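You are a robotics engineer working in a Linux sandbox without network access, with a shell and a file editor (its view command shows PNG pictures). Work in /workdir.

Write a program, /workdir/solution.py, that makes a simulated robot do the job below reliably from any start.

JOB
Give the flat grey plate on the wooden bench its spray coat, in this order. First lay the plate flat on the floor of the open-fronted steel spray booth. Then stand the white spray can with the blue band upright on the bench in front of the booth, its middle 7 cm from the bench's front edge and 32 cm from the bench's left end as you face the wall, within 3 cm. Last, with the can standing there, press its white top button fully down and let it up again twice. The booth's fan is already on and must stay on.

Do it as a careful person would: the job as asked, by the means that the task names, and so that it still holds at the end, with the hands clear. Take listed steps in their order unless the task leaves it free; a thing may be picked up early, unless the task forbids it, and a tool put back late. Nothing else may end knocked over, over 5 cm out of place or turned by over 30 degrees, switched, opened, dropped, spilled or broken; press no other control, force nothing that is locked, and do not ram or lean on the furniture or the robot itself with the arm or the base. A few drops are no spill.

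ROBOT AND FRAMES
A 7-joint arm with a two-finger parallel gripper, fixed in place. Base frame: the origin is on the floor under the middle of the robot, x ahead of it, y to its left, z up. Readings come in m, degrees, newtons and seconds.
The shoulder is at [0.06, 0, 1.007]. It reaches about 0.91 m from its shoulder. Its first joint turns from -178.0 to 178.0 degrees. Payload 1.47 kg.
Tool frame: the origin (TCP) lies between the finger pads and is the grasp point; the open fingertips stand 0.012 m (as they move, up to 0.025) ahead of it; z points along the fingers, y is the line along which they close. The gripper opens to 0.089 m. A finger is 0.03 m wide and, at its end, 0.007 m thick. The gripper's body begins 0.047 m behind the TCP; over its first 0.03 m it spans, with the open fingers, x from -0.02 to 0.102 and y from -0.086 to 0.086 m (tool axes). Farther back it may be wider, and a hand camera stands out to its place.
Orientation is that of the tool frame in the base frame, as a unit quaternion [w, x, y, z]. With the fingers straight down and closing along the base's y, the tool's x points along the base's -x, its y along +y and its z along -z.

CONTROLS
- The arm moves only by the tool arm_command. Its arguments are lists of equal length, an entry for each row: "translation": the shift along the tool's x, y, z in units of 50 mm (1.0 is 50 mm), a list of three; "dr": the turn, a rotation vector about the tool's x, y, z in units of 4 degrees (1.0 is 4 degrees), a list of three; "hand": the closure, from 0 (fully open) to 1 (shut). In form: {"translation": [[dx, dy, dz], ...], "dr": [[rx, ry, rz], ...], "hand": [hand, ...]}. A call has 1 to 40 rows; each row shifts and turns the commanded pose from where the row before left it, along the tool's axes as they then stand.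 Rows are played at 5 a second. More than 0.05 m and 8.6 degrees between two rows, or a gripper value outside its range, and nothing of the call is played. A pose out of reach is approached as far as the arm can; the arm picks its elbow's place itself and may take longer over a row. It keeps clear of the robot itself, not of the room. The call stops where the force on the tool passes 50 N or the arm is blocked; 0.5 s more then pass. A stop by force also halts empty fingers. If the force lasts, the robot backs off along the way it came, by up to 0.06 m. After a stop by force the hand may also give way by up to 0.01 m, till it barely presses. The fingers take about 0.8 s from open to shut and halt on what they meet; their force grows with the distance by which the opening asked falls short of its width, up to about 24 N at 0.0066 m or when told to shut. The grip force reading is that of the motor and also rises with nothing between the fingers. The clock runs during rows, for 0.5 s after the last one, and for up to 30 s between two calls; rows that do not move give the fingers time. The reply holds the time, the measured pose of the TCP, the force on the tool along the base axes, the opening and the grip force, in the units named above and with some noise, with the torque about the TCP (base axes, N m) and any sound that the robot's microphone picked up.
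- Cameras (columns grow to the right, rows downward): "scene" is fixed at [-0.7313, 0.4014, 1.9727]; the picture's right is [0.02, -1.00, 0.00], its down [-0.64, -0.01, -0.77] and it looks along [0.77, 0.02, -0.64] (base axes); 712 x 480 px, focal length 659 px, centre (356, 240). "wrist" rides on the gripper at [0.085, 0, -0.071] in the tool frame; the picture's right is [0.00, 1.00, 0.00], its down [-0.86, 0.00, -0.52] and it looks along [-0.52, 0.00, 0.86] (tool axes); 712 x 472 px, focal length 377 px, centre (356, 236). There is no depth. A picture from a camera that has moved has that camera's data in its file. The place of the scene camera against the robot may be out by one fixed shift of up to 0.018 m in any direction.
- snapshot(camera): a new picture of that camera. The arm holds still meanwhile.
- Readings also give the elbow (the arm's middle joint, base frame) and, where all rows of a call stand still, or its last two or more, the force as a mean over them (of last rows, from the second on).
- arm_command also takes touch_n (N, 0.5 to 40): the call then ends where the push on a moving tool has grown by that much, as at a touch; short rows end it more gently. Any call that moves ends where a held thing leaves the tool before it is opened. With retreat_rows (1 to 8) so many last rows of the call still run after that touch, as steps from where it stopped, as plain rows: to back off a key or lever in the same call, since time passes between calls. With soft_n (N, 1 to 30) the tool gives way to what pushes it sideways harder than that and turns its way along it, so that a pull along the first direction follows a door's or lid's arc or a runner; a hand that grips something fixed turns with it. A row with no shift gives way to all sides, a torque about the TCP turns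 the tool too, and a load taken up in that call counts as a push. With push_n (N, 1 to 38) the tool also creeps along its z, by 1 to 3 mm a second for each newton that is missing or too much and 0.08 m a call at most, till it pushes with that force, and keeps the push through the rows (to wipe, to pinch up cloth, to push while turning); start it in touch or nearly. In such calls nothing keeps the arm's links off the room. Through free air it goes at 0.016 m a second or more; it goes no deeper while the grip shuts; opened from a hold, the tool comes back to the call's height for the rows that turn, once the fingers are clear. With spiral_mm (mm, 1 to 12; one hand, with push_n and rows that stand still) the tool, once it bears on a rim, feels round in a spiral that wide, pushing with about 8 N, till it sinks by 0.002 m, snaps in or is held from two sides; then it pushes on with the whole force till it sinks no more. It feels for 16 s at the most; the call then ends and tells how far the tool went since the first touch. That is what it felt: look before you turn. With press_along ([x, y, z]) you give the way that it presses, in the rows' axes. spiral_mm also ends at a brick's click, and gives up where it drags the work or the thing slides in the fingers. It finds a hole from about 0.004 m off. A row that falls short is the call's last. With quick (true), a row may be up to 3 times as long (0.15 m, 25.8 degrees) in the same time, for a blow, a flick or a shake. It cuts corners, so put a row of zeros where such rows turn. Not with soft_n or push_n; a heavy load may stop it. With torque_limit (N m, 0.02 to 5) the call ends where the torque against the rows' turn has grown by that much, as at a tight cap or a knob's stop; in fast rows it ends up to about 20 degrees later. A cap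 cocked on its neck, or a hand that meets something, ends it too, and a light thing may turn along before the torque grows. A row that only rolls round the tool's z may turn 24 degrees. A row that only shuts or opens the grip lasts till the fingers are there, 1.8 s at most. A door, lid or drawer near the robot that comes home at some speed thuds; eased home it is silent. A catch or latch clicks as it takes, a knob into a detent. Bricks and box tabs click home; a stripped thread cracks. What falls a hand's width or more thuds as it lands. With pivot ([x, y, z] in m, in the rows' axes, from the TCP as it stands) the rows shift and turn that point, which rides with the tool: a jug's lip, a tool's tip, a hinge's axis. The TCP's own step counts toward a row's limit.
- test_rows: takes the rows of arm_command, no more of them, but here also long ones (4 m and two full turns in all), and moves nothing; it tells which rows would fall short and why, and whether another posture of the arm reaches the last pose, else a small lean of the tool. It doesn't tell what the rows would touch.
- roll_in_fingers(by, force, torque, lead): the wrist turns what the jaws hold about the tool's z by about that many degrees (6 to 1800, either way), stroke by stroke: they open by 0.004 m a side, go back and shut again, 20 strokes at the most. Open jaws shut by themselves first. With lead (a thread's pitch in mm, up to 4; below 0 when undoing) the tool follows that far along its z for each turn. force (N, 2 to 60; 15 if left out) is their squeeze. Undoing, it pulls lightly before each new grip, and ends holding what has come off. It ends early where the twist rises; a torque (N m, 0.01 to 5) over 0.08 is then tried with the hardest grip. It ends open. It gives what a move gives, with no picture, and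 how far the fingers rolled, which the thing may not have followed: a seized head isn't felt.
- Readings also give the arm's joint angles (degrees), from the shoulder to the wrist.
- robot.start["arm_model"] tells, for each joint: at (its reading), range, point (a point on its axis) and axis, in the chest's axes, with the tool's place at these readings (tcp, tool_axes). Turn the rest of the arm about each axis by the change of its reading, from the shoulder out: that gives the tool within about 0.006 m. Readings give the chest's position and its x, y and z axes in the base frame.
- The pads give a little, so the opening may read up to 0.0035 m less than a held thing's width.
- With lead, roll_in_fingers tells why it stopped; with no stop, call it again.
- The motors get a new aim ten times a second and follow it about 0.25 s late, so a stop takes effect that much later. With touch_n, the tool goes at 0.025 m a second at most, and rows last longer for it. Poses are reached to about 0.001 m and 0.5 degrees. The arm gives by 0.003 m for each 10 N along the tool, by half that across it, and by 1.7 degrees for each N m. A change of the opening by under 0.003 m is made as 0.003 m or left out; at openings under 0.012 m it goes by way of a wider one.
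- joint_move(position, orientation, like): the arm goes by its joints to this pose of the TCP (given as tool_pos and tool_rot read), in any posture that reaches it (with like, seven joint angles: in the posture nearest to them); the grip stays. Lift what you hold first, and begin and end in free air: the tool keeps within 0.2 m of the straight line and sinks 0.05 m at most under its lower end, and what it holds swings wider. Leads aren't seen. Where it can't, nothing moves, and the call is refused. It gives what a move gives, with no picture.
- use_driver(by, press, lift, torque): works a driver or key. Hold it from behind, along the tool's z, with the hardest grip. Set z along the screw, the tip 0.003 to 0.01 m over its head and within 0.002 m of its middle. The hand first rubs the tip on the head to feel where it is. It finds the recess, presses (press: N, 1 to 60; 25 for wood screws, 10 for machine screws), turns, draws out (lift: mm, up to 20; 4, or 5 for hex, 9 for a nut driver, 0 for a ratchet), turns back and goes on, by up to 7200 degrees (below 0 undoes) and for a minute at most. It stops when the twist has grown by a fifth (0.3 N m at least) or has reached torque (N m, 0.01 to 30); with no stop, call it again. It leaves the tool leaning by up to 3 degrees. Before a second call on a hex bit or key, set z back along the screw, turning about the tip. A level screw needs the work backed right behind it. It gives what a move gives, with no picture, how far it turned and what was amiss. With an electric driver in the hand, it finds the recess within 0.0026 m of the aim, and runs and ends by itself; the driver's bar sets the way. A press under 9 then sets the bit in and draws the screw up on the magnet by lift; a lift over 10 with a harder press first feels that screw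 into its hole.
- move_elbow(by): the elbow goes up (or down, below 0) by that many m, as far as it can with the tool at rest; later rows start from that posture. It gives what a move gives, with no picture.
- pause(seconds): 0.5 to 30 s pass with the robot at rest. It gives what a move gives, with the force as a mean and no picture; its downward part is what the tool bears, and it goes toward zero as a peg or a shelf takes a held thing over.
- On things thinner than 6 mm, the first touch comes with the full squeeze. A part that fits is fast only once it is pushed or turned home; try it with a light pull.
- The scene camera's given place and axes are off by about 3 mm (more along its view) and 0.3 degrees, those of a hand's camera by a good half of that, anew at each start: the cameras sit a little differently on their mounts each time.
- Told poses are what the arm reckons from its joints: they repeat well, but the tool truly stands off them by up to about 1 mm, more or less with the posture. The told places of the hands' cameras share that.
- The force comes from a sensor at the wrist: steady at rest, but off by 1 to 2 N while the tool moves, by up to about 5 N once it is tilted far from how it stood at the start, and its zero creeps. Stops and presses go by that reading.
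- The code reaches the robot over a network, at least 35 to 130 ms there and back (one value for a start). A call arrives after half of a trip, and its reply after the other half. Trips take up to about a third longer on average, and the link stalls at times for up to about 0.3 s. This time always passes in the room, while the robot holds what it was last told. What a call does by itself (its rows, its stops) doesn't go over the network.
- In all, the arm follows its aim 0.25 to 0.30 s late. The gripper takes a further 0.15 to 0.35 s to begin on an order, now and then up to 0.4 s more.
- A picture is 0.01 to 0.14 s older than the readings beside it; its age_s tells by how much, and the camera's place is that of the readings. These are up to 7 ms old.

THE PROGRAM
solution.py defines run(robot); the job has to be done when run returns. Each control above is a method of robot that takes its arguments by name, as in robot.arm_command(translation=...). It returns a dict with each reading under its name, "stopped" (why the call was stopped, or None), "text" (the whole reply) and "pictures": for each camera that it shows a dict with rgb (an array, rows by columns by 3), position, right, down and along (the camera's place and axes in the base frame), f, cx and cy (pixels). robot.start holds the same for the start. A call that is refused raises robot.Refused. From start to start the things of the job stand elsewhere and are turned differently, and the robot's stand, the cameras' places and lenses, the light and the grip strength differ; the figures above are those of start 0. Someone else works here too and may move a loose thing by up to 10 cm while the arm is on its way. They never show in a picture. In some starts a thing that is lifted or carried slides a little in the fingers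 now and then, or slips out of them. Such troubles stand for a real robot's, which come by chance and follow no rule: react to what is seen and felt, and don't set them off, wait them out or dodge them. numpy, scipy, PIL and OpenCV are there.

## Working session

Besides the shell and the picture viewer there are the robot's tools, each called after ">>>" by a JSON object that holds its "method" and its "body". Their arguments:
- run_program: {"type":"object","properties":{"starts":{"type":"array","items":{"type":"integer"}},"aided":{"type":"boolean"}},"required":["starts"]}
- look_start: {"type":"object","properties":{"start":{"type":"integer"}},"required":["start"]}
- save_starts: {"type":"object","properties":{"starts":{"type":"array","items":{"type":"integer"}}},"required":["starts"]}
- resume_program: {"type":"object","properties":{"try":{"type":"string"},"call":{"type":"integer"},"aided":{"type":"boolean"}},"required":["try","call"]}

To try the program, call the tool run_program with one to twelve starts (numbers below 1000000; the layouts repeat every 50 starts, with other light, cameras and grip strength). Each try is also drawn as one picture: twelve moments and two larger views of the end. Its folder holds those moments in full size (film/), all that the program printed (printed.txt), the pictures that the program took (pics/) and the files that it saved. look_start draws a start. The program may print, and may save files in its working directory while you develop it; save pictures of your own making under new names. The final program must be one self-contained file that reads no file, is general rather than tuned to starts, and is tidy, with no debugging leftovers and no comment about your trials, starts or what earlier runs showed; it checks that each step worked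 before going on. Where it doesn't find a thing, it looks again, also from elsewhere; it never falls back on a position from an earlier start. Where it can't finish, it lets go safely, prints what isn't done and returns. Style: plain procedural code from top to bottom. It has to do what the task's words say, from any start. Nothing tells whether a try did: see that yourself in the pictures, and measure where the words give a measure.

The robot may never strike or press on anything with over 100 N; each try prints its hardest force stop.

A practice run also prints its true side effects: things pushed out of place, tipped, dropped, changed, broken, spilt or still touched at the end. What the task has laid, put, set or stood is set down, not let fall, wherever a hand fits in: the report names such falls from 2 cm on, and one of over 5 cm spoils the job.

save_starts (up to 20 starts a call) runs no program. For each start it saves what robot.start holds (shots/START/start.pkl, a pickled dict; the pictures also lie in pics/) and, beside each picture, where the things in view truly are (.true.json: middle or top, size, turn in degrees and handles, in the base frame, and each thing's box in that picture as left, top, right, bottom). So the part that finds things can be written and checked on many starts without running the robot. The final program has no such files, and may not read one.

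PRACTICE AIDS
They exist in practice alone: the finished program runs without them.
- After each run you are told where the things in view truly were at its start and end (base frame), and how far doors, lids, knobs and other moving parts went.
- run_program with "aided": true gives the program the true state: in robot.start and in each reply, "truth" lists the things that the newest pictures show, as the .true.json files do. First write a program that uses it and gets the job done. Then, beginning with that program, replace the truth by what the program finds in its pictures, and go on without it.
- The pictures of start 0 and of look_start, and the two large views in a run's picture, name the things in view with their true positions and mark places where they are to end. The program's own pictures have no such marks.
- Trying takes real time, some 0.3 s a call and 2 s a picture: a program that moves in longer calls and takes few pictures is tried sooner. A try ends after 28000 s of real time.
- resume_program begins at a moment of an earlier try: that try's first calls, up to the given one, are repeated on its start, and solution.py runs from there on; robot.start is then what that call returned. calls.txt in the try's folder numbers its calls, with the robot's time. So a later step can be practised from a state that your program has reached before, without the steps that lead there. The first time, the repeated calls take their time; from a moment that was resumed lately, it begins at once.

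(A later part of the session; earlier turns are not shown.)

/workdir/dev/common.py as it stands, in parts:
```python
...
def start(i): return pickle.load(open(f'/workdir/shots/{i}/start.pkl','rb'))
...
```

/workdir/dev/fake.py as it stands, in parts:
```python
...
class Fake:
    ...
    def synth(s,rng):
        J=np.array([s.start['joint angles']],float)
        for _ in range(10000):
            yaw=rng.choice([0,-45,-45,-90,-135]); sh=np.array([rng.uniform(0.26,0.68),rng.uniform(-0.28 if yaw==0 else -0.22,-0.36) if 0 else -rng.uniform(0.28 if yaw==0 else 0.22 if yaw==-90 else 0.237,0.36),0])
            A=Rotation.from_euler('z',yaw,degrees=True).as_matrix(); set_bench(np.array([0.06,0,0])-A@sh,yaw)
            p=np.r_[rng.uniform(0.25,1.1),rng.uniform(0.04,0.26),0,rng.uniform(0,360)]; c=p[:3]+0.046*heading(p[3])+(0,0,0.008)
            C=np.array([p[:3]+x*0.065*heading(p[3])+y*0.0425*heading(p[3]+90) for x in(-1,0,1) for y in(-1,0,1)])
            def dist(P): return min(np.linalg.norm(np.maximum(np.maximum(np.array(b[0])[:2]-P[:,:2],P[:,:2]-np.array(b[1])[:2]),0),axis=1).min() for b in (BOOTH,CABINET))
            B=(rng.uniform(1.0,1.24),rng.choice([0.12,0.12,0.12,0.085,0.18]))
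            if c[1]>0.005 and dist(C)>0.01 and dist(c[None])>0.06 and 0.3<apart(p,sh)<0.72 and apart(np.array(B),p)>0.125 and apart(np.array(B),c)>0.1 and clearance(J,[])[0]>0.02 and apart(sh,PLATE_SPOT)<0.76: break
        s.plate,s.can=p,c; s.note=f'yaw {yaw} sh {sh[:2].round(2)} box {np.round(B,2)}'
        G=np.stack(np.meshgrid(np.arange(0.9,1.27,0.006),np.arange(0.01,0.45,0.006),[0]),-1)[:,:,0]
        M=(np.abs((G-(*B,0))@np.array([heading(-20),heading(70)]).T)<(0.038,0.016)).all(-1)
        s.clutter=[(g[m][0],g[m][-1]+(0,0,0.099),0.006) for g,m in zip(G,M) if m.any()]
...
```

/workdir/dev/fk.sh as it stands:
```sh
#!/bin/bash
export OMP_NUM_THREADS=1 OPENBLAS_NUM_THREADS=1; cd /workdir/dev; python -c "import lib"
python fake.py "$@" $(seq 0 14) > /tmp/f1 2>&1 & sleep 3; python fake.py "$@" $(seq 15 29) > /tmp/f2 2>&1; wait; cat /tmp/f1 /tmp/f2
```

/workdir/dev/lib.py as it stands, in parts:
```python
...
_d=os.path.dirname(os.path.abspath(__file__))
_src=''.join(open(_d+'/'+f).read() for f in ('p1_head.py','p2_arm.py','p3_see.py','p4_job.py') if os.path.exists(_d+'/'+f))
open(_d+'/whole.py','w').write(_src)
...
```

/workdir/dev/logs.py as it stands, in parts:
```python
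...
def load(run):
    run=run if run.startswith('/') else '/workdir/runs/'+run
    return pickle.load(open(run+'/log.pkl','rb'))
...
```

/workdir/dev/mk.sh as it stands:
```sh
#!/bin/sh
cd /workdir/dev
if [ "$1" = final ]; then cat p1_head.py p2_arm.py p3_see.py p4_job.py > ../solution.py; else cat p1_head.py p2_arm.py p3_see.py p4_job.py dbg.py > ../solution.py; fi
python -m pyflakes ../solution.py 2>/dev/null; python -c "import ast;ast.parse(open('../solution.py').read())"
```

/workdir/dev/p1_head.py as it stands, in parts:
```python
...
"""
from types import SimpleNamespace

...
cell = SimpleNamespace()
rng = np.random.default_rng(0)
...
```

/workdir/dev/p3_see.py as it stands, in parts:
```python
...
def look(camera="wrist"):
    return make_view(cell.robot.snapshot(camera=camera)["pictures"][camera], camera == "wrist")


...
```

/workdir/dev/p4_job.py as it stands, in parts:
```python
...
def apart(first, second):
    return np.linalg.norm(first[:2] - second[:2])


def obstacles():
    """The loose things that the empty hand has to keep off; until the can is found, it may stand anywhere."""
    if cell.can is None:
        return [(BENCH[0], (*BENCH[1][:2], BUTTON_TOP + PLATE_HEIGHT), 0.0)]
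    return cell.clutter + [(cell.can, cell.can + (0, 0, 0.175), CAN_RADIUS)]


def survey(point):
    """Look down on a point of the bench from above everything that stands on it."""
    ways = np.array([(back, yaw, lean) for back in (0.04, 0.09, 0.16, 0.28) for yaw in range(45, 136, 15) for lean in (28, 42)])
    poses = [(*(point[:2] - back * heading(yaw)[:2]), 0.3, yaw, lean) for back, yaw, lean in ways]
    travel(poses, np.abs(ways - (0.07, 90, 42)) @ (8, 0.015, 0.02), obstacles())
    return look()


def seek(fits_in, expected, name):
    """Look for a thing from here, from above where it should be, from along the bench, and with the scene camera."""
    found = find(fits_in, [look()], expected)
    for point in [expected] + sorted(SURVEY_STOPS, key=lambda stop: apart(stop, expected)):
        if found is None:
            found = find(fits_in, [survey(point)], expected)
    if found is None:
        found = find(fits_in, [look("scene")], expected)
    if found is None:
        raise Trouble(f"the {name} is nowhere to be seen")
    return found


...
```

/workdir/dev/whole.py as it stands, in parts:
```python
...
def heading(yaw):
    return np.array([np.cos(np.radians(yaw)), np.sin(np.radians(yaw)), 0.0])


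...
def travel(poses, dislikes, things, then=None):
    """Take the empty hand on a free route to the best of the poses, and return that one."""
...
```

View /workdir/pics/c.png

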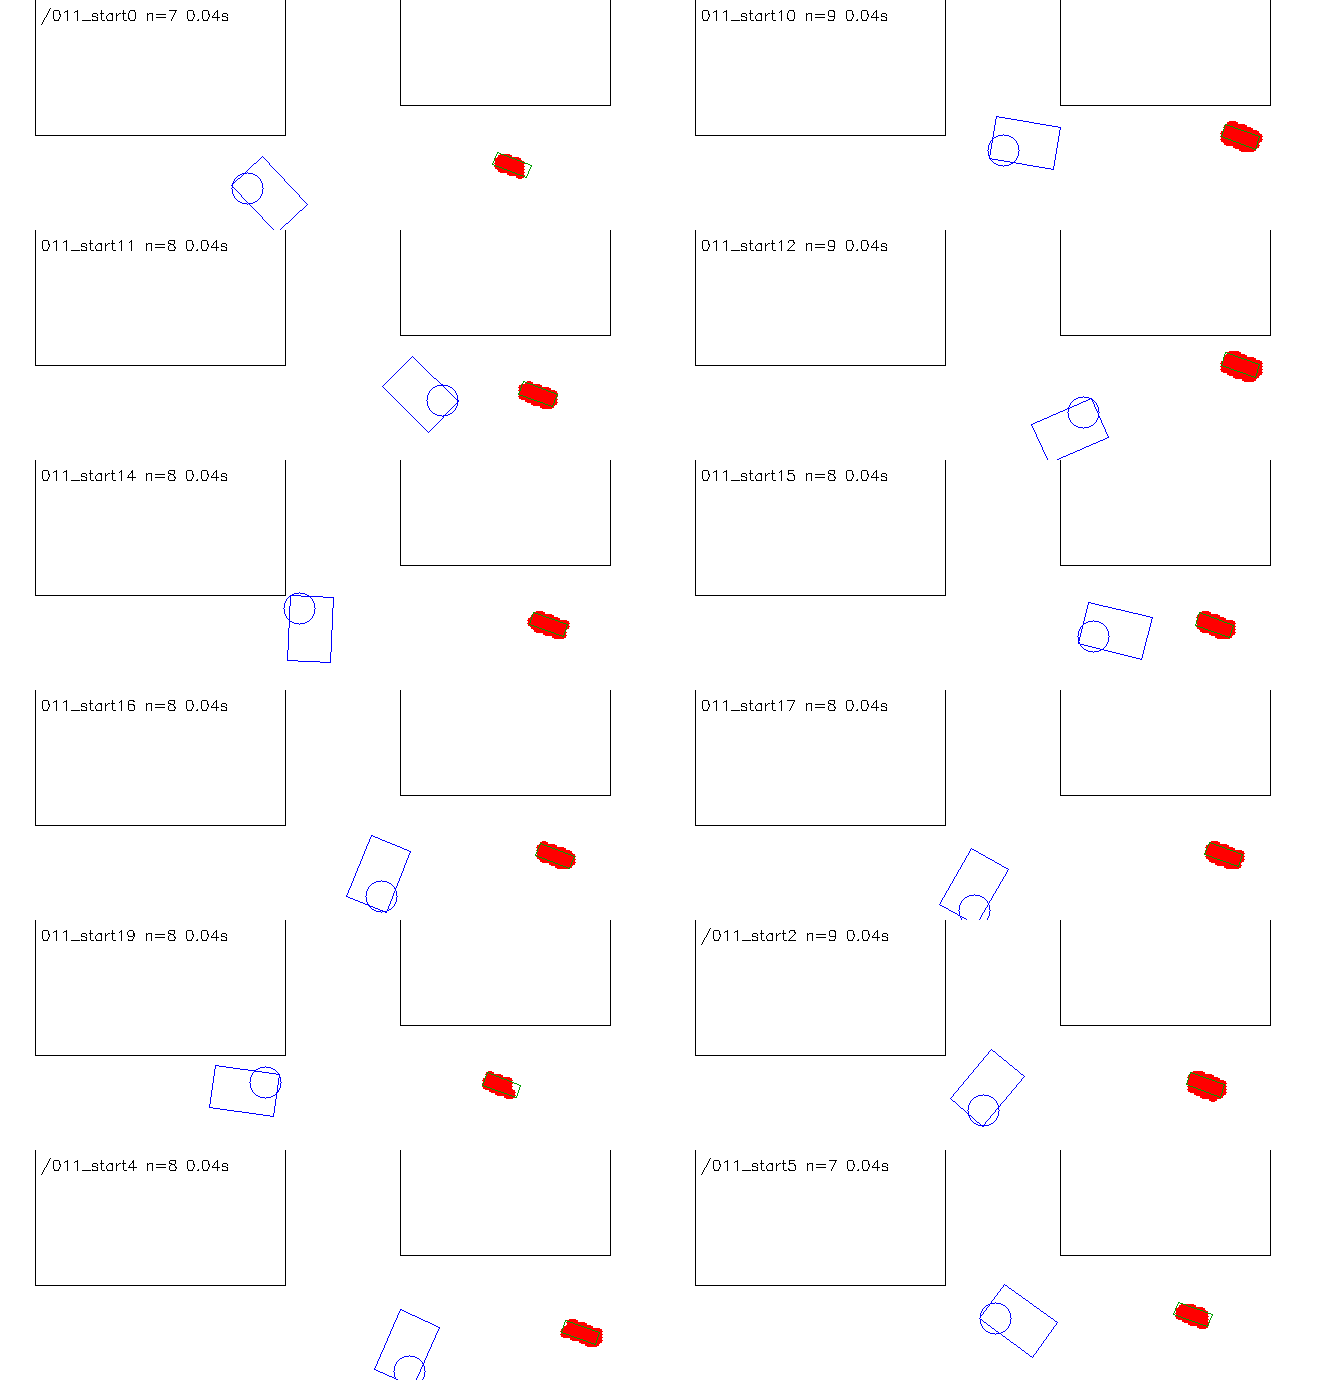

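```bash
cd /workdir/dev; python - <<'E'
s=open('p4_job.py').read()
old=s[s.index('def survey(point)'):s.index('def seek(')]
new='''def survey(point):
    """Look down on a point of the bench from above everything that stands on it; failing that, from here."""
    ways = np.array([(back, yaw, lean) for back in (0.04, 0.09, 0.16, 0.28) for yaw in range(45, 136, 15) for lean in (28, 42)])
    poses = [(*(point[:2] - back * heading(yaw)[:2]), 0.3, yaw, lean) for back, yaw, lean in ways]
    with suppress(Trouble):
        travel(poses, np.abs(ways - (0.07, 90, 42)) @ (8, 0.015, 0.02), obstacles())
    return look()


'''
s=s.replace(old,new); open('p4_job.py','w').write(s)
s=open('p1_head.py').read()
s=s.replace('from types import SimpleNamespace','from contextlib import suppress\nfrom types import SimpleNamespace'); open('p1_head.py','w').write(s)
s=open('fake.py').read()
old=s[s.index("            yaw=rng.choice([0,-45"):s.index("            A=Rotation.from_euler('z',yaw")]
s=s.replace(old,'''            yaw=round(np.degrees(s.a)); sh=np.r_[sh0[:2]+rng.uniform(-1,1,2)*(0.11,0.06),0]; sh[1]=min(sh[1],-0.28 if yaw==0 else -0.22 if yaw==-90 else -0.237)
''')
s=s.replace("        J=np.array([s.start['joint angles']],float)\n        for _ in range(10000):","        J=np.array([s.start['joint angles']],float); sh0=cell.shoulder.copy()\n        for _ in range(10000):")
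s=s.replace("apart(np.array(B),p)>0.125 and apart(np.array(B),c)>0.1","apart(np.array(B),p)>0.11 and apart(np.array(B),c)>0.12")
open('fake.py','w').write(s)
E
(SYN=1 timeout 280 ./fk.sh -p 2; SYN=1 timeout 280 ./fk.sh -p 3) > /tmp/syn; grep -c OK /tmp/syn; grep -v "OK.*minc (0.0[2-9]" /tmp/syn | cut -c1-400
```

```text
57
0 OK cpu 6 clock 153 calls 158 minc (0.011, 'run>park_can>move_can>reach_can>slide_to') minz 0.011 elbow 0.15 room 14 j2 -62 reach_can(82,48) ->166@0.1 reach_pla(28,10) ->76@0.3 reach_can(166,35) ->162@0.3 hover_ove(162,0) [0.453 0.257 0.008] [ 0.413  0.236  0.    27.856] yaw -45 sh [ 0.52 -0.33] box [1.22 0.12]
1 OK cpu 8 clock 215 calls 219 minc (0.019, 'get_bearings>survey>tr>travel>hop') minz 0.015 elbow 0.16 room 14 j2 -60 reach_can(146,35) ->153@0.1 reach_pla(66,-10) ->243@0.3 reach_can(168,35) ->172@0.3 hover_ove(157,0) [0.647 0.128 0.008] [  0.665   0.17    0.    246.266] yaw -45 sh [ 0.72 -0.24] box [1.12 0.12]
4 OK cpu 6 clock 145 calls 149 minc (0.016, 'move_can>reach_can>tr>travel>hop') minz 0.015 elbow 0.18 room 14 j2 -61 reach_can(44,35) ->87@0.1 reach_pla(77,0) ->114@0.3 reach_can(162,35) ->155@0.3 hover_ove(170,0) [0.368 0.107 0.008] [ 0.358  0.062  0.    76.629] yaw -45 sh [ 0.26 -0.25] box [1.2  0.18]
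8 OK cpu 7 clock 201 calls 204 minc (0.017, 'lay_plate>reach_plate>tr>travel>hop') minz 0.015 elbow 0.18 room 18 j2 -53 reach_can(97,48) ->173@0.1 reach_pla(169,-20) ->249@0.3 reach_can(158,35) ->158@0.3 hover_ove(173,0) [0.834 0.172 0.008] [  0.789   0.18    0.    349.065] yaw -90 sh [ 0.62 -0.32] box [1.17 0.12]
12 OK cpu 7 clock 184 calls 188 minc (0.011, '<module>>one>run>lay_plate>lift') minz 0.015 elbow 0.17 room 13 j2 -64 reach_can(92,35) ->98@0.1 reach_pla(62,20) ->65@0.3 reach_can(113,35) ->145@0.3 hover_ove(145,0) [0.681 0.254 0.008] [ 0.66   0.213  0.    62.407] yaw -90 sh [ 0.39 -0.29] box [1.03 0.18]
13 OK cpu 6 clock 164 calls 168 minc (0.017, 'move_can>reach_can>tr>travel>hop') minz 0.015 elbow 0.20 room 17 j2 -58 reach_can(143,35) ->169@0.1 reach_pla(-2,0) ->-2@0.3 reach_can(169,35) ->175@0.3 hover_ove(175,0) [0.507 0.084 0.008] [  0.553   0.083   0.    178.112] yaw -45 sh [ 0.47 -0.24] box [1.18 0.12]
18 FAIL Stopped because the hand found no free way. Not done: lay the plate in cpu 3 clock 16 calls 15 minc (0.033, 'get_bearings>survey>tr>travel>hop') minz 0.000 elbow 0.15 room 27 j2 -68  [0.413 0.267 0.008] [ 0.371  0.248  0.    24.777] yaw -45 sh [ 0.7  -0.29] box [1.04 0.12]
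20 OK cpu 7 clock 192 calls 196 minc (0.017, 'lay_plate>reach_plate>tr>travel>hop') minz 0.015 elbow 0.21 room 15 j2 -55 reach_can(52,35) ->88@0.1 reach_pla(3,20) ->42@0.3 reach_can(103,35) ->42@0.3 hover_ove(12,0) [0.869 0.134 0.008] [0.823 0.132 0.    2.757] yaw -135 sh [ 0.3 -0.3] box [1.06 0.12]
29 FAIL Stopped because the hand found no free way. Not done: lay the plate in cpu 7 clock 95 calls 93 minc (0.029, 'move_can>carry_can>ca>carry>hop') minz 0.017 elbow 0.16 room 20 j2 -66 reach_can(67,48) ->165@0.1 [0.959 0.147 0.008] [0.913 0.144 0.    3.62 ] yaw -45 sh [ 0.43 -0.25] box [1.14 0.08]
0 OK cpu 8 clock 214 calls 217 minc (0.013, 'lay_plate>reach_plate>tr>travel>hop') minz 0.015 elbow 0.16 room 17 j2 -58 reach_can(71,48) ->102@0.1 reach_pla(148,-20) ->254@0.3 reach_can(162,35) ->164@0.3 hover_ove(164,0) [0.723 0.231 0.008] [  0.762   0.207   0.    147.891] yaw -45 sh [ 0.69 -0.31] box [1.2  0.18]
18 FAIL Stopped because the hand found no free way. Not done: lay the plate in cpu 3 clock 15 calls 14 minc (0.031, 'get_bearings>survey>tr>travel>hop') minz 0.000 elbow 0.22 room 30 j2 -53  [0.985 0.241 0.008] [  0.94    0.252   0.    346.115] yaw -45 sh [ 0.58 -0.26] box [1.05 0.12]
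27 OK cpu 7 clock 186 calls 189 minc (0.009, '<module>>one>run>lay_plate>lift') minz 0.014 elbow 0.20 room 19 j2 -56 reach_can(102,48) ->166@0.1 reach_pla(17,20) ->44@0.3 reach_can(166,35) ->160@0.3 hover_ove(160,0) [0.791 0.147 0.008] [  0.835   0.16    0.    196.702] yaw -45 sh [ 0.5  -0.31] box [1.24 0.18]
```

```bash
cd /workdir/dev; cat > t_mover.py <<'E'
import pickle,glob,sys,numpy as np
for d in sorted(sum([glob.glob(f'/workdir/runs/{a}*') for a in sys.argv[1:]],[])):
    try: L=pickle.load(open(d+'/log.pkl','rb'))
    except Exception: continue
    last={}
    for k,l in enumerate(L):
        for t in l[2]['truth']:
            n=t['name'][:5]
            if n not in ('blue ','prime','box o'): continue
            c=np.array(t['centre'])
            if n in last:
                k0,c0,y0=last[n]
                carried=any('set_down' in x[0] and (('can' in x[0])==(n=='blue ')) for x in L[k0:k+1]) and n!='box o'
                if not carried and np.linalg.norm(c-c0)>0.004: print(d[14:],n,k0,k,l[0],c0,c,y0,t['yaw'])
            last[n]=(k,c,t['yaw'])
E
python t_mover.py 007 008 009 010 011; ./mk.sh
```

```text
007_start0 blue  5 6 move_can>seek>look [0.232 0.34  1.   ] [-0.046  0.637  0.992] 178.0 -175.0
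007_start0 prime 11 12 lay_plate>seek>look [0.254 0.299 0.904] [0.241 0.464 0.907] 88.0 86.0
007_start0 prime 15 16 lay_plate>seek>look [0.241 0.464 0.907] [0.315 0.656 0.908] 86.0 69.0
007_start0 blue  18 19 move_can>seek>look [-0.046  0.637  0.992] [-0.012  0.6    0.992] -175.0 -169.0
007_start0 blue  21 22 move_can>seek>look [-0.012  0.6    0.992] [0.105 0.462 0.992] -169.0 -167.0
007_start2 blue  5 6 move_can>seek>look [0.427 0.35  1.   ] [-0.131  0.366  0.992] -40.0 49.0
007_start2 prime 15 16 lay_plate>seek>look [0.435 0.395 0.904] [0.11  0.637 0.908] -130.0 -80.0
007_start2 blue  24 25 move_can>seek>look [-0.131  0.366  0.992] [0.101 0.351 0.992] 49.0 46.0
007_start5 blue  5 6 move_can>seek>look [0.421 0.276 1.   ] [-0.012  0.671  0.992] -171.0 -174.0
007_start5 prime 11 12 lay_plate>seek>look [0.449 0.24  0.904] [0.43  0.252 0.904] 99.0 98.0
007_start5 prime 19 20 lay_plate>seek>look [0.43  0.252 0.904] [0.287 0.446 0.907] 98.0 97.0
007_start5 prime 23 24 lay_plate>seek>look [0.287 0.446 0.907] [0.339 0.651 0.908] 97.0 97.0
009_start11 prime 11 12 lay_plate>reach_plate>look [ 0.581 -0.014  0.904] [ 0.623 -0.076  0.904] -90.0 -90.0
009_start15 prime 11 12 lay_plate>reach_plate>look [ 0.622 -0.072  0.904] [ 0.576 -0.006  0.904] 121.0 120.0
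010_start9 prime 18 19 lay_plate>reach_plate>look [ 0.06  -0.433  0.904] [ 0.044 -0.483  0.904] -160.0 -160.0
011_start19 prime 17 18 lay_plate>reach_plate>look [0.252 0.298 0.904] [0.159 0.321 0.904] -53.0 -55.0
011_start4 prime 26 27 move_can>reach_can>look [0.457 0.444 0.908] [0.394 0.421 0.908] -102.0 -103.0
```

>>> {"method": "run_program", "body": {"starts": [12,18,20,23,24,25,26,27,28,29,54,71], "aided": true}}

```text
start 12: the program ran to its end; ended at 652 s after 519 calls; force stops 0; side effects: none; picture: runs/012_start12/film.png
truly, at the start (base frame, m): primed frame badge middle [0.378, -0.449, 0.904], turned -67.0 degrees; spray booth floor top [0.69, 0.05, 0.904], turned -90.0 degrees; blue spray paint can middle [0.415, -0.477, 1.0], turned 23.0 degrees; paint bench top top [0.635, -0.28, 0.9], turned 0.0 degrees; spray can button middle [0.415, -0.477, 1.104], slid to -0.0 (shut 0.0, open 0.004); spray booth fan switch middle [0.499, -0.03, 1.34], turned to 90.0 degrees (shut 0.0, open 90.0)
truly, at the end (base frame, m): primed frame badge middle [0.377, -0.449, 0.904], turned -67.0 degrees; spray booth floor top [0.69, 0.05, 0.904], turned -90.0 degrees; blue spray paint can middle [0.431, -0.399, 0.996], turned 27.0 degrees; paint bench top top [0.635, -0.28, 0.9], turned 0.0 degrees; spray can button middle [0.45, -0.39, 1.098], slid to -0.0 (shut 0.0, open 0.004); spray booth fan switch middle [0.499, -0.03, 1.34], turned to 90.0 degrees (shut 0.0, open 90.0)
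truly, parts that move: spray can button slides from 0 (shut) to 4 (open) mm: -0 at the start, -0 to -0 on the way, -0 at the end; spray booth fan switch turns from 0 (shut) to 90 (open) degrees: 90 at the start, 90 to 90 on the way, 90 at the end; drying cabinet door turns from 0 (shut) to 110 (open) degrees: 0 at the start, 0 to 0 on the way, 0 at the end; drying cabinet start key slides from 0 (shut) to 4 (open) mm: -0 at the start, -0 to -0 on the way, -0 at the end
Stopped because the can could not be brought to its place. Not done: lay the plate in the booth; stand the can on its spot; press the button twice.

start 18: the program ran to its end; ended at 234 s after 202 calls; force stops 0; side effects: none; picture: runs/012_start18/film.png
truly, at the start (base frame, m): primed frame badge middle [0.284, 0.291, 0.904], turned -62.0 degrees; spray booth floor top [0.311, 0.665, 0.904], turned -45.0 degrees; blue spray paint can middle [0.322, 0.266, 1.0], turned 28.0 degrees; spray can button middle [0.322, 0.266, 1.104], slid to -0.0 (shut 0.0, open 0.004); spray booth fan switch middle [0.233, 0.473, 1.34], turned to 90.0 degrees (shut 0.0, open 90.0)
truly, at the end (base frame, m): primed frame badge middle [0.314, 0.655, 0.908], turned -126.0 degrees; spray booth floor top [0.311, 0.665, 0.904], turned -45.0 degrees; blue spray paint can middle [0.106, 0.462, 0.992], turned 52.0 degrees; paint bench top top [0.506, 0.392, 0.9], turned 45.0 degrees; spray can button middle [0.106, 0.462, 1.096], slid to -0.0 (shut 0.0, open 0.004); spray booth fan switch middle [0.233, 0.473, 1.34], turned to 90.0 degrees (shut 0.0, open 90.0); drying cabinet door middle [0.704, 0.086, 1.133], turned to 0.0 degrees (shut 0.0, open 110.0); box of gauze pads middle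 [0.606, 0.03, 0.952], turned 115.0 degrees
truly, parts that move: spray can button slides from 0 (shut) to 4 (open) mm: -0 at the start, -0 to 4 on the way, -0 at the end; spray booth fan switch turns from 0 (shut) to 90 (open) degrees: 90 at the start, 90 to 90 on the way, 90 at the end; drying cabinet door turns from 0 (shut) to 110 (open) degrees: 0 at the start, 0 to 0 on the way, 0 at the end; drying cabinet start key slides from 0 (shut) to 4 (open) mm: -0 at the start, -0 to -0 on the way, -0 at the end
Done: the plate lies in the booth, the can stands on its spot, and its button was pressed twice.

start 20: the program ran to its end; ended at 264 s after 228 calls; force stops 0; side effects: none; picture: runs/012_start20/film.png
truly, at the start (base frame, m): primed frame badge middle [0.004, -0.52, 0.904], turned 33.0 degrees; spray booth floor top [0.523, -0.452, 0.904], turned -135.0 degrees; blue spray paint can middle [0.026, -0.48, 1.0], turned 123.0 degrees; paint bench top top [0.251, -0.647, 0.9], turned -45.0 degrees; spray can button middle [0.026, -0.48, 1.104], slid to -0.0 (shut 0.0, open 0.004); spray booth fan switch middle [0.332, -0.374, 1.34], turned to 90.0 degrees (shut 0.0, open 90.0)
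truly, at the end (base frame, m): primed frame badge middle [0.515, -0.456, 0.908], turned 75.0 degrees; spray booth floor top [0.523, -0.452, 0.904], turned -135.0 degrees; blue spray paint can middle [0.32, -0.245, 0.992], turned 83.0 degrees; paint bench top top [0.251, -0.647, 0.9], turned -45.0 degrees; spray can button middle [0.32, -0.245, 1.096], slid to -0.0 (shut 0.0, open 0.004); spray booth fan switch middle [0.332, -0.374, 1.34], turned to 90.0 degrees (shut 0.0, open 90.0); drying cabinet door middle [-0.055, -0.845, 1.133], turned to 0.0 degrees (shut 0.0, open 110.0)
truly, parts that move: spray can button slides from 0 (shut) to 4 (open) mm: -0 at the start, -0 to 4 on the way, -0 at the end; spray booth fan switch turns from 0 (shut) to 90 (open) degrees: 90 at the start, 90 to 90 on the way, 90 at the end; drying cabinet door turns from 0 (shut) to 110 (open) degrees: 0 at the start, 0 to 0 on the way, 0 at the end; drying cabinet start key slides from 0 (shut) to 4 (open) mm: -0 at the start, -0 to -0 on the way, -0 at the end
Done: the plate lies in the booth, the can stands on its spot, and its button was pressed twice.

start 23: the program ran to its end; ended at 150 s after 125 calls; force stops 0; side effects: none; picture: runs/012_start23/film.png
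truly, at the start (base frame, m): primed frame badge middle [0.425, 0.058, 0.904], turned 118.0 degrees; spray booth floor top [0.69, 0.25, 0.904], turned -90.0 degrees; blue spray paint can middle [0.386, 0.083, 1.0], turned -152.0 degrees; spray can button middle [0.386, 0.083, 1.104], slid to -0.0 (shut 0.0, open 0.004); spray booth fan switch middle [0.499, 0.17, 1.34], turned to 90.0 degrees (shut 0.0, open 90.0)
truly, at the end (base frame, m): primed frame badge middle [0.488, 0.103, 0.907], turned 120.0 degrees; spray booth floor top [0.69, 0.25, 0.904], turned -90.0 degrees; blue spray paint can middle [0.418, 0.48, 0.992], turned -142.0 degrees; spray can button middle [0.418, 0.48, 1.096], slid to -0.0 (shut 0.0, open 0.004); spray booth fan switch middle [0.499, 0.17, 1.34], turned to 90.0 degrees (shut 0.0, open 90.0)
truly, parts that move: spray can button slides from 0 (shut) to 4 (open) mm: -0 at the start, -0 to -0 on the way, -0 at the end; spray booth fan switch turns from 0 (shut) to 90 (open) degrees: 90 at the start, 90 to 90 on the way, 90 at the end; drying cabinet door turns from 0 (shut) to 110 (open) degrees: 0 at the start, 0 to 0 on the way, 0 at the end; drying cabinet start key slides from 0 (shut) to 4 (open) mm: -0 at the start, -0 to -0 on the way, -0 at the end
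Stopped because the hand found no free way. Not done: lay the plate in the booth; stand the can on its spot; press the button twice.

start 24: the program ran to its end; ended at 268 s after 232 calls; force stops 0; side effects: none; picture: runs/012_start24/film.png
truly, at the start (base frame, m): primed frame badge middle [0.569, -0.026, 0.904], turned -101.0 degrees; spray booth floor top [0.382, 0.523, 0.904], turned -45.0 degrees; blue spray paint can middle [0.584, -0.07, 1.0], turned -11.0 degrees; paint bench top top [0.576, 0.251, 0.9], turned 45.0 degrees; spray can button middle [0.584, -0.07, 1.104], slid to -0.0 (shut 0.0, open 0.004)
truly, at the end (base frame, m): primed frame badge middle [0.347, 0.449, 0.908], turned -28.0 degrees; spray booth floor top [0.382, 0.523, 0.904], turned -45.0 degrees; blue spray paint can middle [0.178, 0.319, 0.992], turned 83.0 degrees; paint bench top top [0.576, 0.251, 0.9], turned 45.0 degrees; spray can button middle [0.178, 0.319, 1.096], slid to -0.0 (shut 0.0, open 0.004); box of gauze pads middle [0.671, -0.106, 0.952], turned 115.0 degrees; drying cabinet door middle [0.775, -0.056, 1.133], turned to 0.0 degrees (shut 0.0, open 110.0)
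truly, parts that move: spray can button slides from 0 (shut) to 4 (open) mm: -0 at the start, -0 to 4 on the way, -0 at the end; drying cabinet door turns from 0 (shut) to 110 (open) degrees: 0 at the start, 0 to 0 on the way, 0 at the end; drying cabinet start key slides from 0 (shut) to 4 (open) mm: -0 at the start, -0 to -0 on the way, -0 at the end
Done: the plate lies in the booth, the can stands on its spot, and its button was pressed twice.

start 25: the program ran to its end; ended at 281 s after 242 calls; force stops 0; side effects: none; picture: runs/012_start25/film.png
truly, at the start (base frame, m): primed frame badge middle [0.694, 0.335, 0.904], turned 173.0 degrees; spray booth floor top [0.0, 0.64, 0.904], turned 0.0 degrees; blue spray paint can middle [0.651, 0.317, 1.0], turned -97.0 degrees; paint bench top top [0.33, 0.585, 0.9], turned 90.0 degrees
truly, at the end (base frame, m): primed frame badge middle [0.009, 0.636, 0.908], turned -130.0 degrees; spray booth floor top [0.0, 0.64, 0.904], turned 0.0 degrees; blue spray paint can middle [-0.003, 0.351, 0.992], turned 5.0 degrees; paint bench top top [0.33, 0.585, 0.9], turned 90.0 degrees; spray can button middle [-0.003, 0.351, 1.096], slid to -0.0 (shut 0.0, open 0.004); spray booth fan switch middle [0.08, 0.449, 1.34], turned to 90.0 degrees (shut 0.0, open 90.0); drying cabinet door middle [0.687, 0.509, 1.133], turned to 0.0 degrees (shut 0.0, open 110.0)
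truly, parts that move: spray booth fan switch turns from 0 (shut) to 90 (open) degrees: 90 at the start, 90 to 90 on the way, 90 at the end; drying cabinet door turns from 0 (shut) to 110 (open) degrees: 0 at the start, 0 to 0 on the way, 0 at the end; spray can button slides from 0 (shut) to 4 (open) mm: -0 at the start, -0 to 4 on the way, -0 at the end; drying cabinet start key slides from 0 (shut) to 4 (open) mm: -0 at the start, -0 to -0 on the way, -0 at the end
Done: the plate lies in the booth, the can stands on its spot, and its button was pressed twice.

start 26: the program ran to its end; ended at 256 s after 205 calls; force stops 0; side effects: none; picture: runs/012_start26/film.png
truly, at the start (base frame, m): primed frame badge middle [0.526, -0.136, 0.904], turned -6.0 degrees; spray booth floor top [0.74, 0.2, 0.904], turned -90.0 degrees; blue spray paint can middle [0.568, -0.117, 1.0], turned 84.0 degrees; paint bench top top [0.685, -0.13, 0.9], turned 0.0 degrees; spray can button middle [0.568, -0.117, 1.104], slid to -0.0 (shut 0.0, open 0.004); spray booth fan switch middle [0.549, 0.12, 1.34], turned to 90.0 degrees (shut 0.0, open 90.0)
truly, at the end (base frame, m): primed frame badge middle [0.736, 0.192, 0.908], turned 0.0 degrees; spray booth floor top [0.74, 0.2, 0.904], turned -90.0 degrees; blue spray paint can middle [0.451, 0.201, 0.992], turned 110.0 degrees; paint bench top top [0.685, -0.13, 0.9], turned 0.0 degrees; spray booth fan switch middle [0.549, 0.12, 1.34], turned to 90.0 degrees (shut 0.0, open 90.0); drying cabinet door middle [0.609, -0.487, 1.133], turned to 0.0 degrees (shut 0.0, open 110.0); box of gauze pads middle [0.5, -0.51, 0.952], turned 70.0 degrees
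truly, parts that move: spray can button slides from 0 (shut) to 4 (open) mm: -0 at the start, -0 to 4 on the way, -0 at the end; spray booth fan switch turns from 0 (shut) to 90 (open) degrees: 90 at the start, 90 to 90 on the way, 90 at the end; drying cabinet door turns from 0 (shut) to 110 (open) degrees: 0 at the start, 0 to 0 on the way, 0 at the end; drying cabinet start key slides from 0 (shut) to 4 (open) mm: -0 at the start, -0 to -0 on the way, -0 at the end
Done: the plate lies in the booth, the can stands on its spot, and its button was pressed twice.

start 27: the program ran to its end; ended at 274 s after 231 calls; force stops 0; side effects: none; picture: runs/012_start27/film.png
truly, at the start (base frame, m): primed frame badge middle [0.554, 0.158, 0.904], turned -140.0 degrees; spray booth floor top [0.347, 0.629, 0.904], turned -45.0 degrees; blue spray paint can middle [0.54, 0.117, 1.0], turned -50.0 degrees; paint bench top top [0.541, 0.357, 0.9], turned 45.0 degrees; spray can button middle [0.54, 0.117, 1.104], slid to -0.0 (shut 0.0, open 0.004); spray booth fan switch middle [0.268, 0.438, 1.34], turned to 90.0 degrees (shut 0.0, open 90.0)
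truly, at the end (base frame, m): primed frame badge middle [0.351, 0.621, 0.908], turned -85.0 degrees; spray booth floor top [0.347, 0.629, 0.904], turned -45.0 degrees; blue spray paint can middle [0.143, 0.426, 0.992], turned 30.0 degrees; paint bench top top [0.541, 0.357, 0.9], turned 45.0 degrees; spray booth fan switch middle [0.268, 0.438, 1.34], turned to 90.0 degrees (shut 0.0, open 90.0); drying cabinet door middle [0.739, 0.051, 1.133], turned to 0.0 degrees (shut 0.0, open 110.0); box of gauze pads middle [0.668, -0.032, 0.952], turned 115.0 degrees
truly, parts that move: spray can button slides from 0 (shut) to 4 (open) mm: -0 at the start, -0 to 4 on the way, -0 at the end; spray booth fan switch turns from 0 (shut) to 90 (open) degrees: 90 at the start, 90 to 90 on the way, 90 at the end; drying cabinet door turns from 0 (shut) to 110 (open) degrees: 0 at the start, 0 to 0 on the way, 0 at the end; drying cabinet start key slides from 0 (shut) to 4 (open) mm: -0 at the start, -0 to -0 on the way, -0 at the end
Done: the plate lies in the booth, the can stands on its spot, and its button was pressed twice.

start 28: the program ran to its end; ended at 246 s after 205 calls; force stops 0; side effects: none; picture: runs/012_start28/film.png
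truly, at the start (base frame, m): primed frame badge middle [0.547, 0.141, 0.904], turned 27.0 degrees; spray booth floor top [0.453, 0.523, 0.904], turned -45.0 degrees; blue spray paint can middle [0.573, 0.18, 1.0], turned 117.0 degrees; paint bench top top [0.647, 0.251, 0.9], turned 45.0 degrees; spray can button middle [0.573, 0.18, 1.104], slid to -0.0 (shut 0.0, open 0.004); spray booth fan switch middle [0.374, 0.332, 1.34], turned to 90.0 degrees (shut 0.0, open 90.0)
truly, at the end (base frame, m): primed frame badge middle [0.459, 0.511, 0.908], turned 22.0 degrees; spray booth floor top [0.453, 0.523, 0.904], turned -45.0 degrees; blue spray paint can middle [0.25, 0.317, 0.992], turned 111.0 degrees; paint bench top top [0.647, 0.251, 0.9], turned 45.0 degrees; spray can button middle [0.25, 0.317, 1.096], slid to -0.0 (shut 0.0, open 0.004); spray booth fan switch middle [0.374, 0.332, 1.34], turned to 90.0 degrees (shut 0.0, open 90.0); drying cabinet door middle [0.845, -0.055, 1.133], turned to 0.0 degrees (shut 0.0, open 110.0)
truly, parts that move: spray can button slides from 0 (shut) to 4 (open) mm: -0 at the start, -0 to 4 on the way, -0 at the end; spray booth fan switch turns from 0 (shut) to 90 (open) degrees: 90 at the start, 90 to 90 on the way, 90 at the end; drying cabinet door turns from 0 (shut) to 110 (open) degrees: 0 at the start, 0 to 0 on the way, 0 at the end; drying cabinet start key slides from 0 (shut) to 4 (open) mm: -0 at the start, -0 to -0 on the way, -0 at the end
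Done: the plate lies in the booth, the can stands on its spot, and its button was pressed twice.

start 29: the program ran to its end; ended at 346 s after 273 calls; force stops 0; side effects: none; picture: runs/012_start29/film.png
truly, at the start (base frame, m): primed frame badge middle [0.561, 0.077, 0.904], turned -162.0 degrees; spray booth floor top [0.382, 0.523, 0.904], turned -45.0 degrees; blue spray paint can middle [0.53, 0.043, 1.0], turned -72.0 degrees; paint bench top top [0.576, 0.251, 0.9], turned 45.0 degrees; spray can button middle [0.53, 0.043, 1.104], slid to -0.0 (shut 0.0, open 0.004); spray booth fan switch middle [0.303, 0.331, 1.34], turned to 90.0 degrees (shut 0.0, open 90.0)
truly, at the end (base frame, m): primed frame badge middle [0.386, 0.514, 0.908], turned 133.0 degrees; spray booth floor top [0.382, 0.523, 0.904], turned -45.0 degrees; blue spray paint can middle [0.175, 0.328, 0.992], turned 8.0 degrees; paint bench top top [0.576, 0.251, 0.9], turned 45.0 degrees; spray can button middle [0.175, 0.328, 1.096], slid to -0.0 (shut 0.0, open 0.004); drying cabinet door middle [0.775, -0.056, 1.133], turned to 0.0 degrees (shut 0.0, open 110.0)
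truly, parts that move: spray can button slides from 0 (shut) to 4 (open) mm: -0 at the start, -0 to 4 on the way, -0 at the end; spray booth fan switch turns from 0 (shut) to 90 (open) degrees: 90 at the start, 90 to 90 on the way, 90 at the end; drying cabinet door turns from 0 (shut) to 110 (open) degrees: 0 at the start, 0 to 0 on the way, 0 at the end; drying cabinet start key slides from 0 (shut) to 4 (open) mm: -0 at the start, -0 to -0 on the way, -0 at the end
Done: the plate lies in the booth, the can stands on its spot, and its button was pressed twice.

start 54: the program ran to its end; ended at 320 s after 257 calls; force stops 0; side effects: none; picture: runs/012_start54/film.png
truly, at the start (base frame, m): primed frame badge middle [0.585, -0.112, 0.904], turned -159.0 degrees; spray booth floor top [0.453, 0.453, 0.904], turned -45.0 degrees; blue spray paint can middle [0.557, -0.147, 1.0], turned -69.0 degrees; paint bench top top [0.647, 0.18, 0.9], turned 45.0 degrees; spray can button middle [0.556, -0.148, 1.104], slid to -0.0 (shut 0.0, open 0.004); spray booth fan switch middle [0.374, 0.261, 1.34], turned to 90.0 degrees (shut 0.0, open 90.0)
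truly, at the end (base frame, m): primed frame badge middle [0.459, 0.443, 0.908], turned -162.0 degrees; spray booth floor top [0.453, 0.453, 0.904], turned -45.0 degrees; blue spray paint can middle [0.249, 0.249, 0.992], turned 23.0 degrees; paint bench top top [0.647, 0.18, 0.9], turned 45.0 degrees; spray booth fan switch middle [0.374, 0.261, 1.34], turned to 90.0 degrees (shut 0.0, open 90.0); drying cabinet door middle [0.845, -0.126, 1.133], turned to 0.0 degrees (shut 0.0, open 110.0)
truly, parts that move: spray can button slides from 0 (shut) to 4 (open) mm: -0 at the start, -0 to 4 on the way, -0 at the end; spray booth fan switch turns from 0 (shut) to 90 (open) degrees: 90 at the start, 90 to 90 on the way, 90 at the end; drying cabinet door turns from 0 (shut) to 110 (open) degrees: 0 at the start, 0 to 0 on the way, 0 at the end; drying cabinet start key slides from 0 (shut) to 4 (open) mm: -0 at the start, -0 to -0 on the way, -0 at the end
Done: the plate lies in the booth, the can stands on its spot, and its button was pressed twice.

start 71: the program ran to its end; ended at 324 s after 262 calls; force stops 0; side effects: none; picture: runs/012_start71/film.png
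truly, at the start (base frame, m): primed frame badge middle [0.529, 0.185, 0.904], turned -41.0 degrees; spray booth floor top [0.382, 0.523, 0.904], turned -45.0 degrees; blue spray paint can middle [0.574, 0.176, 1.0], turned 49.0 degrees; spray can button middle [0.574, 0.176, 1.104], slid to -0.0 (shut 0.0, open 0.004)
truly, at the end (base frame, m): primed frame badge middle [0.386, 0.512, 0.908], turned -107.0 degrees; spray booth floor top [0.382, 0.523, 0.904], turned -45.0 degrees; blue spray paint can middle [0.178, 0.319, 0.992], turned 145.0 degrees; paint bench top top [0.576, 0.251, 0.9], turned 45.0 degrees; spray booth fan switch middle [0.303, 0.331, 1.34], turned to 90.0 degrees (shut 0.0, open 90.0); drying cabinet door middle [0.775, -0.056, 1.133], turned to 0.0 degrees (shut 0.0, open 110.0)
truly, parts that move: spray can button slides from 0 (shut) to 4 (open) mm: -0 at the start, -0 to 4 on the way, -0 at the end; drying cabinet door turns from 0 (shut) to 110 (open) degrees: 0 at the start, 0 to 0 on the way, 0 at the end; drying cabinet start key slides from 0 (shut) to 4 (open) mm: -0 at the start, -0 to -0 on the way, -0 at the end; spray booth fan switch turns from 0 (shut) to 90 (open) degrees: 90 at the start, 90 to 90 on the way, 90 at the end
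Done: the plate lies in the booth, the can stands on its spot, and its button was pressed twice.
```

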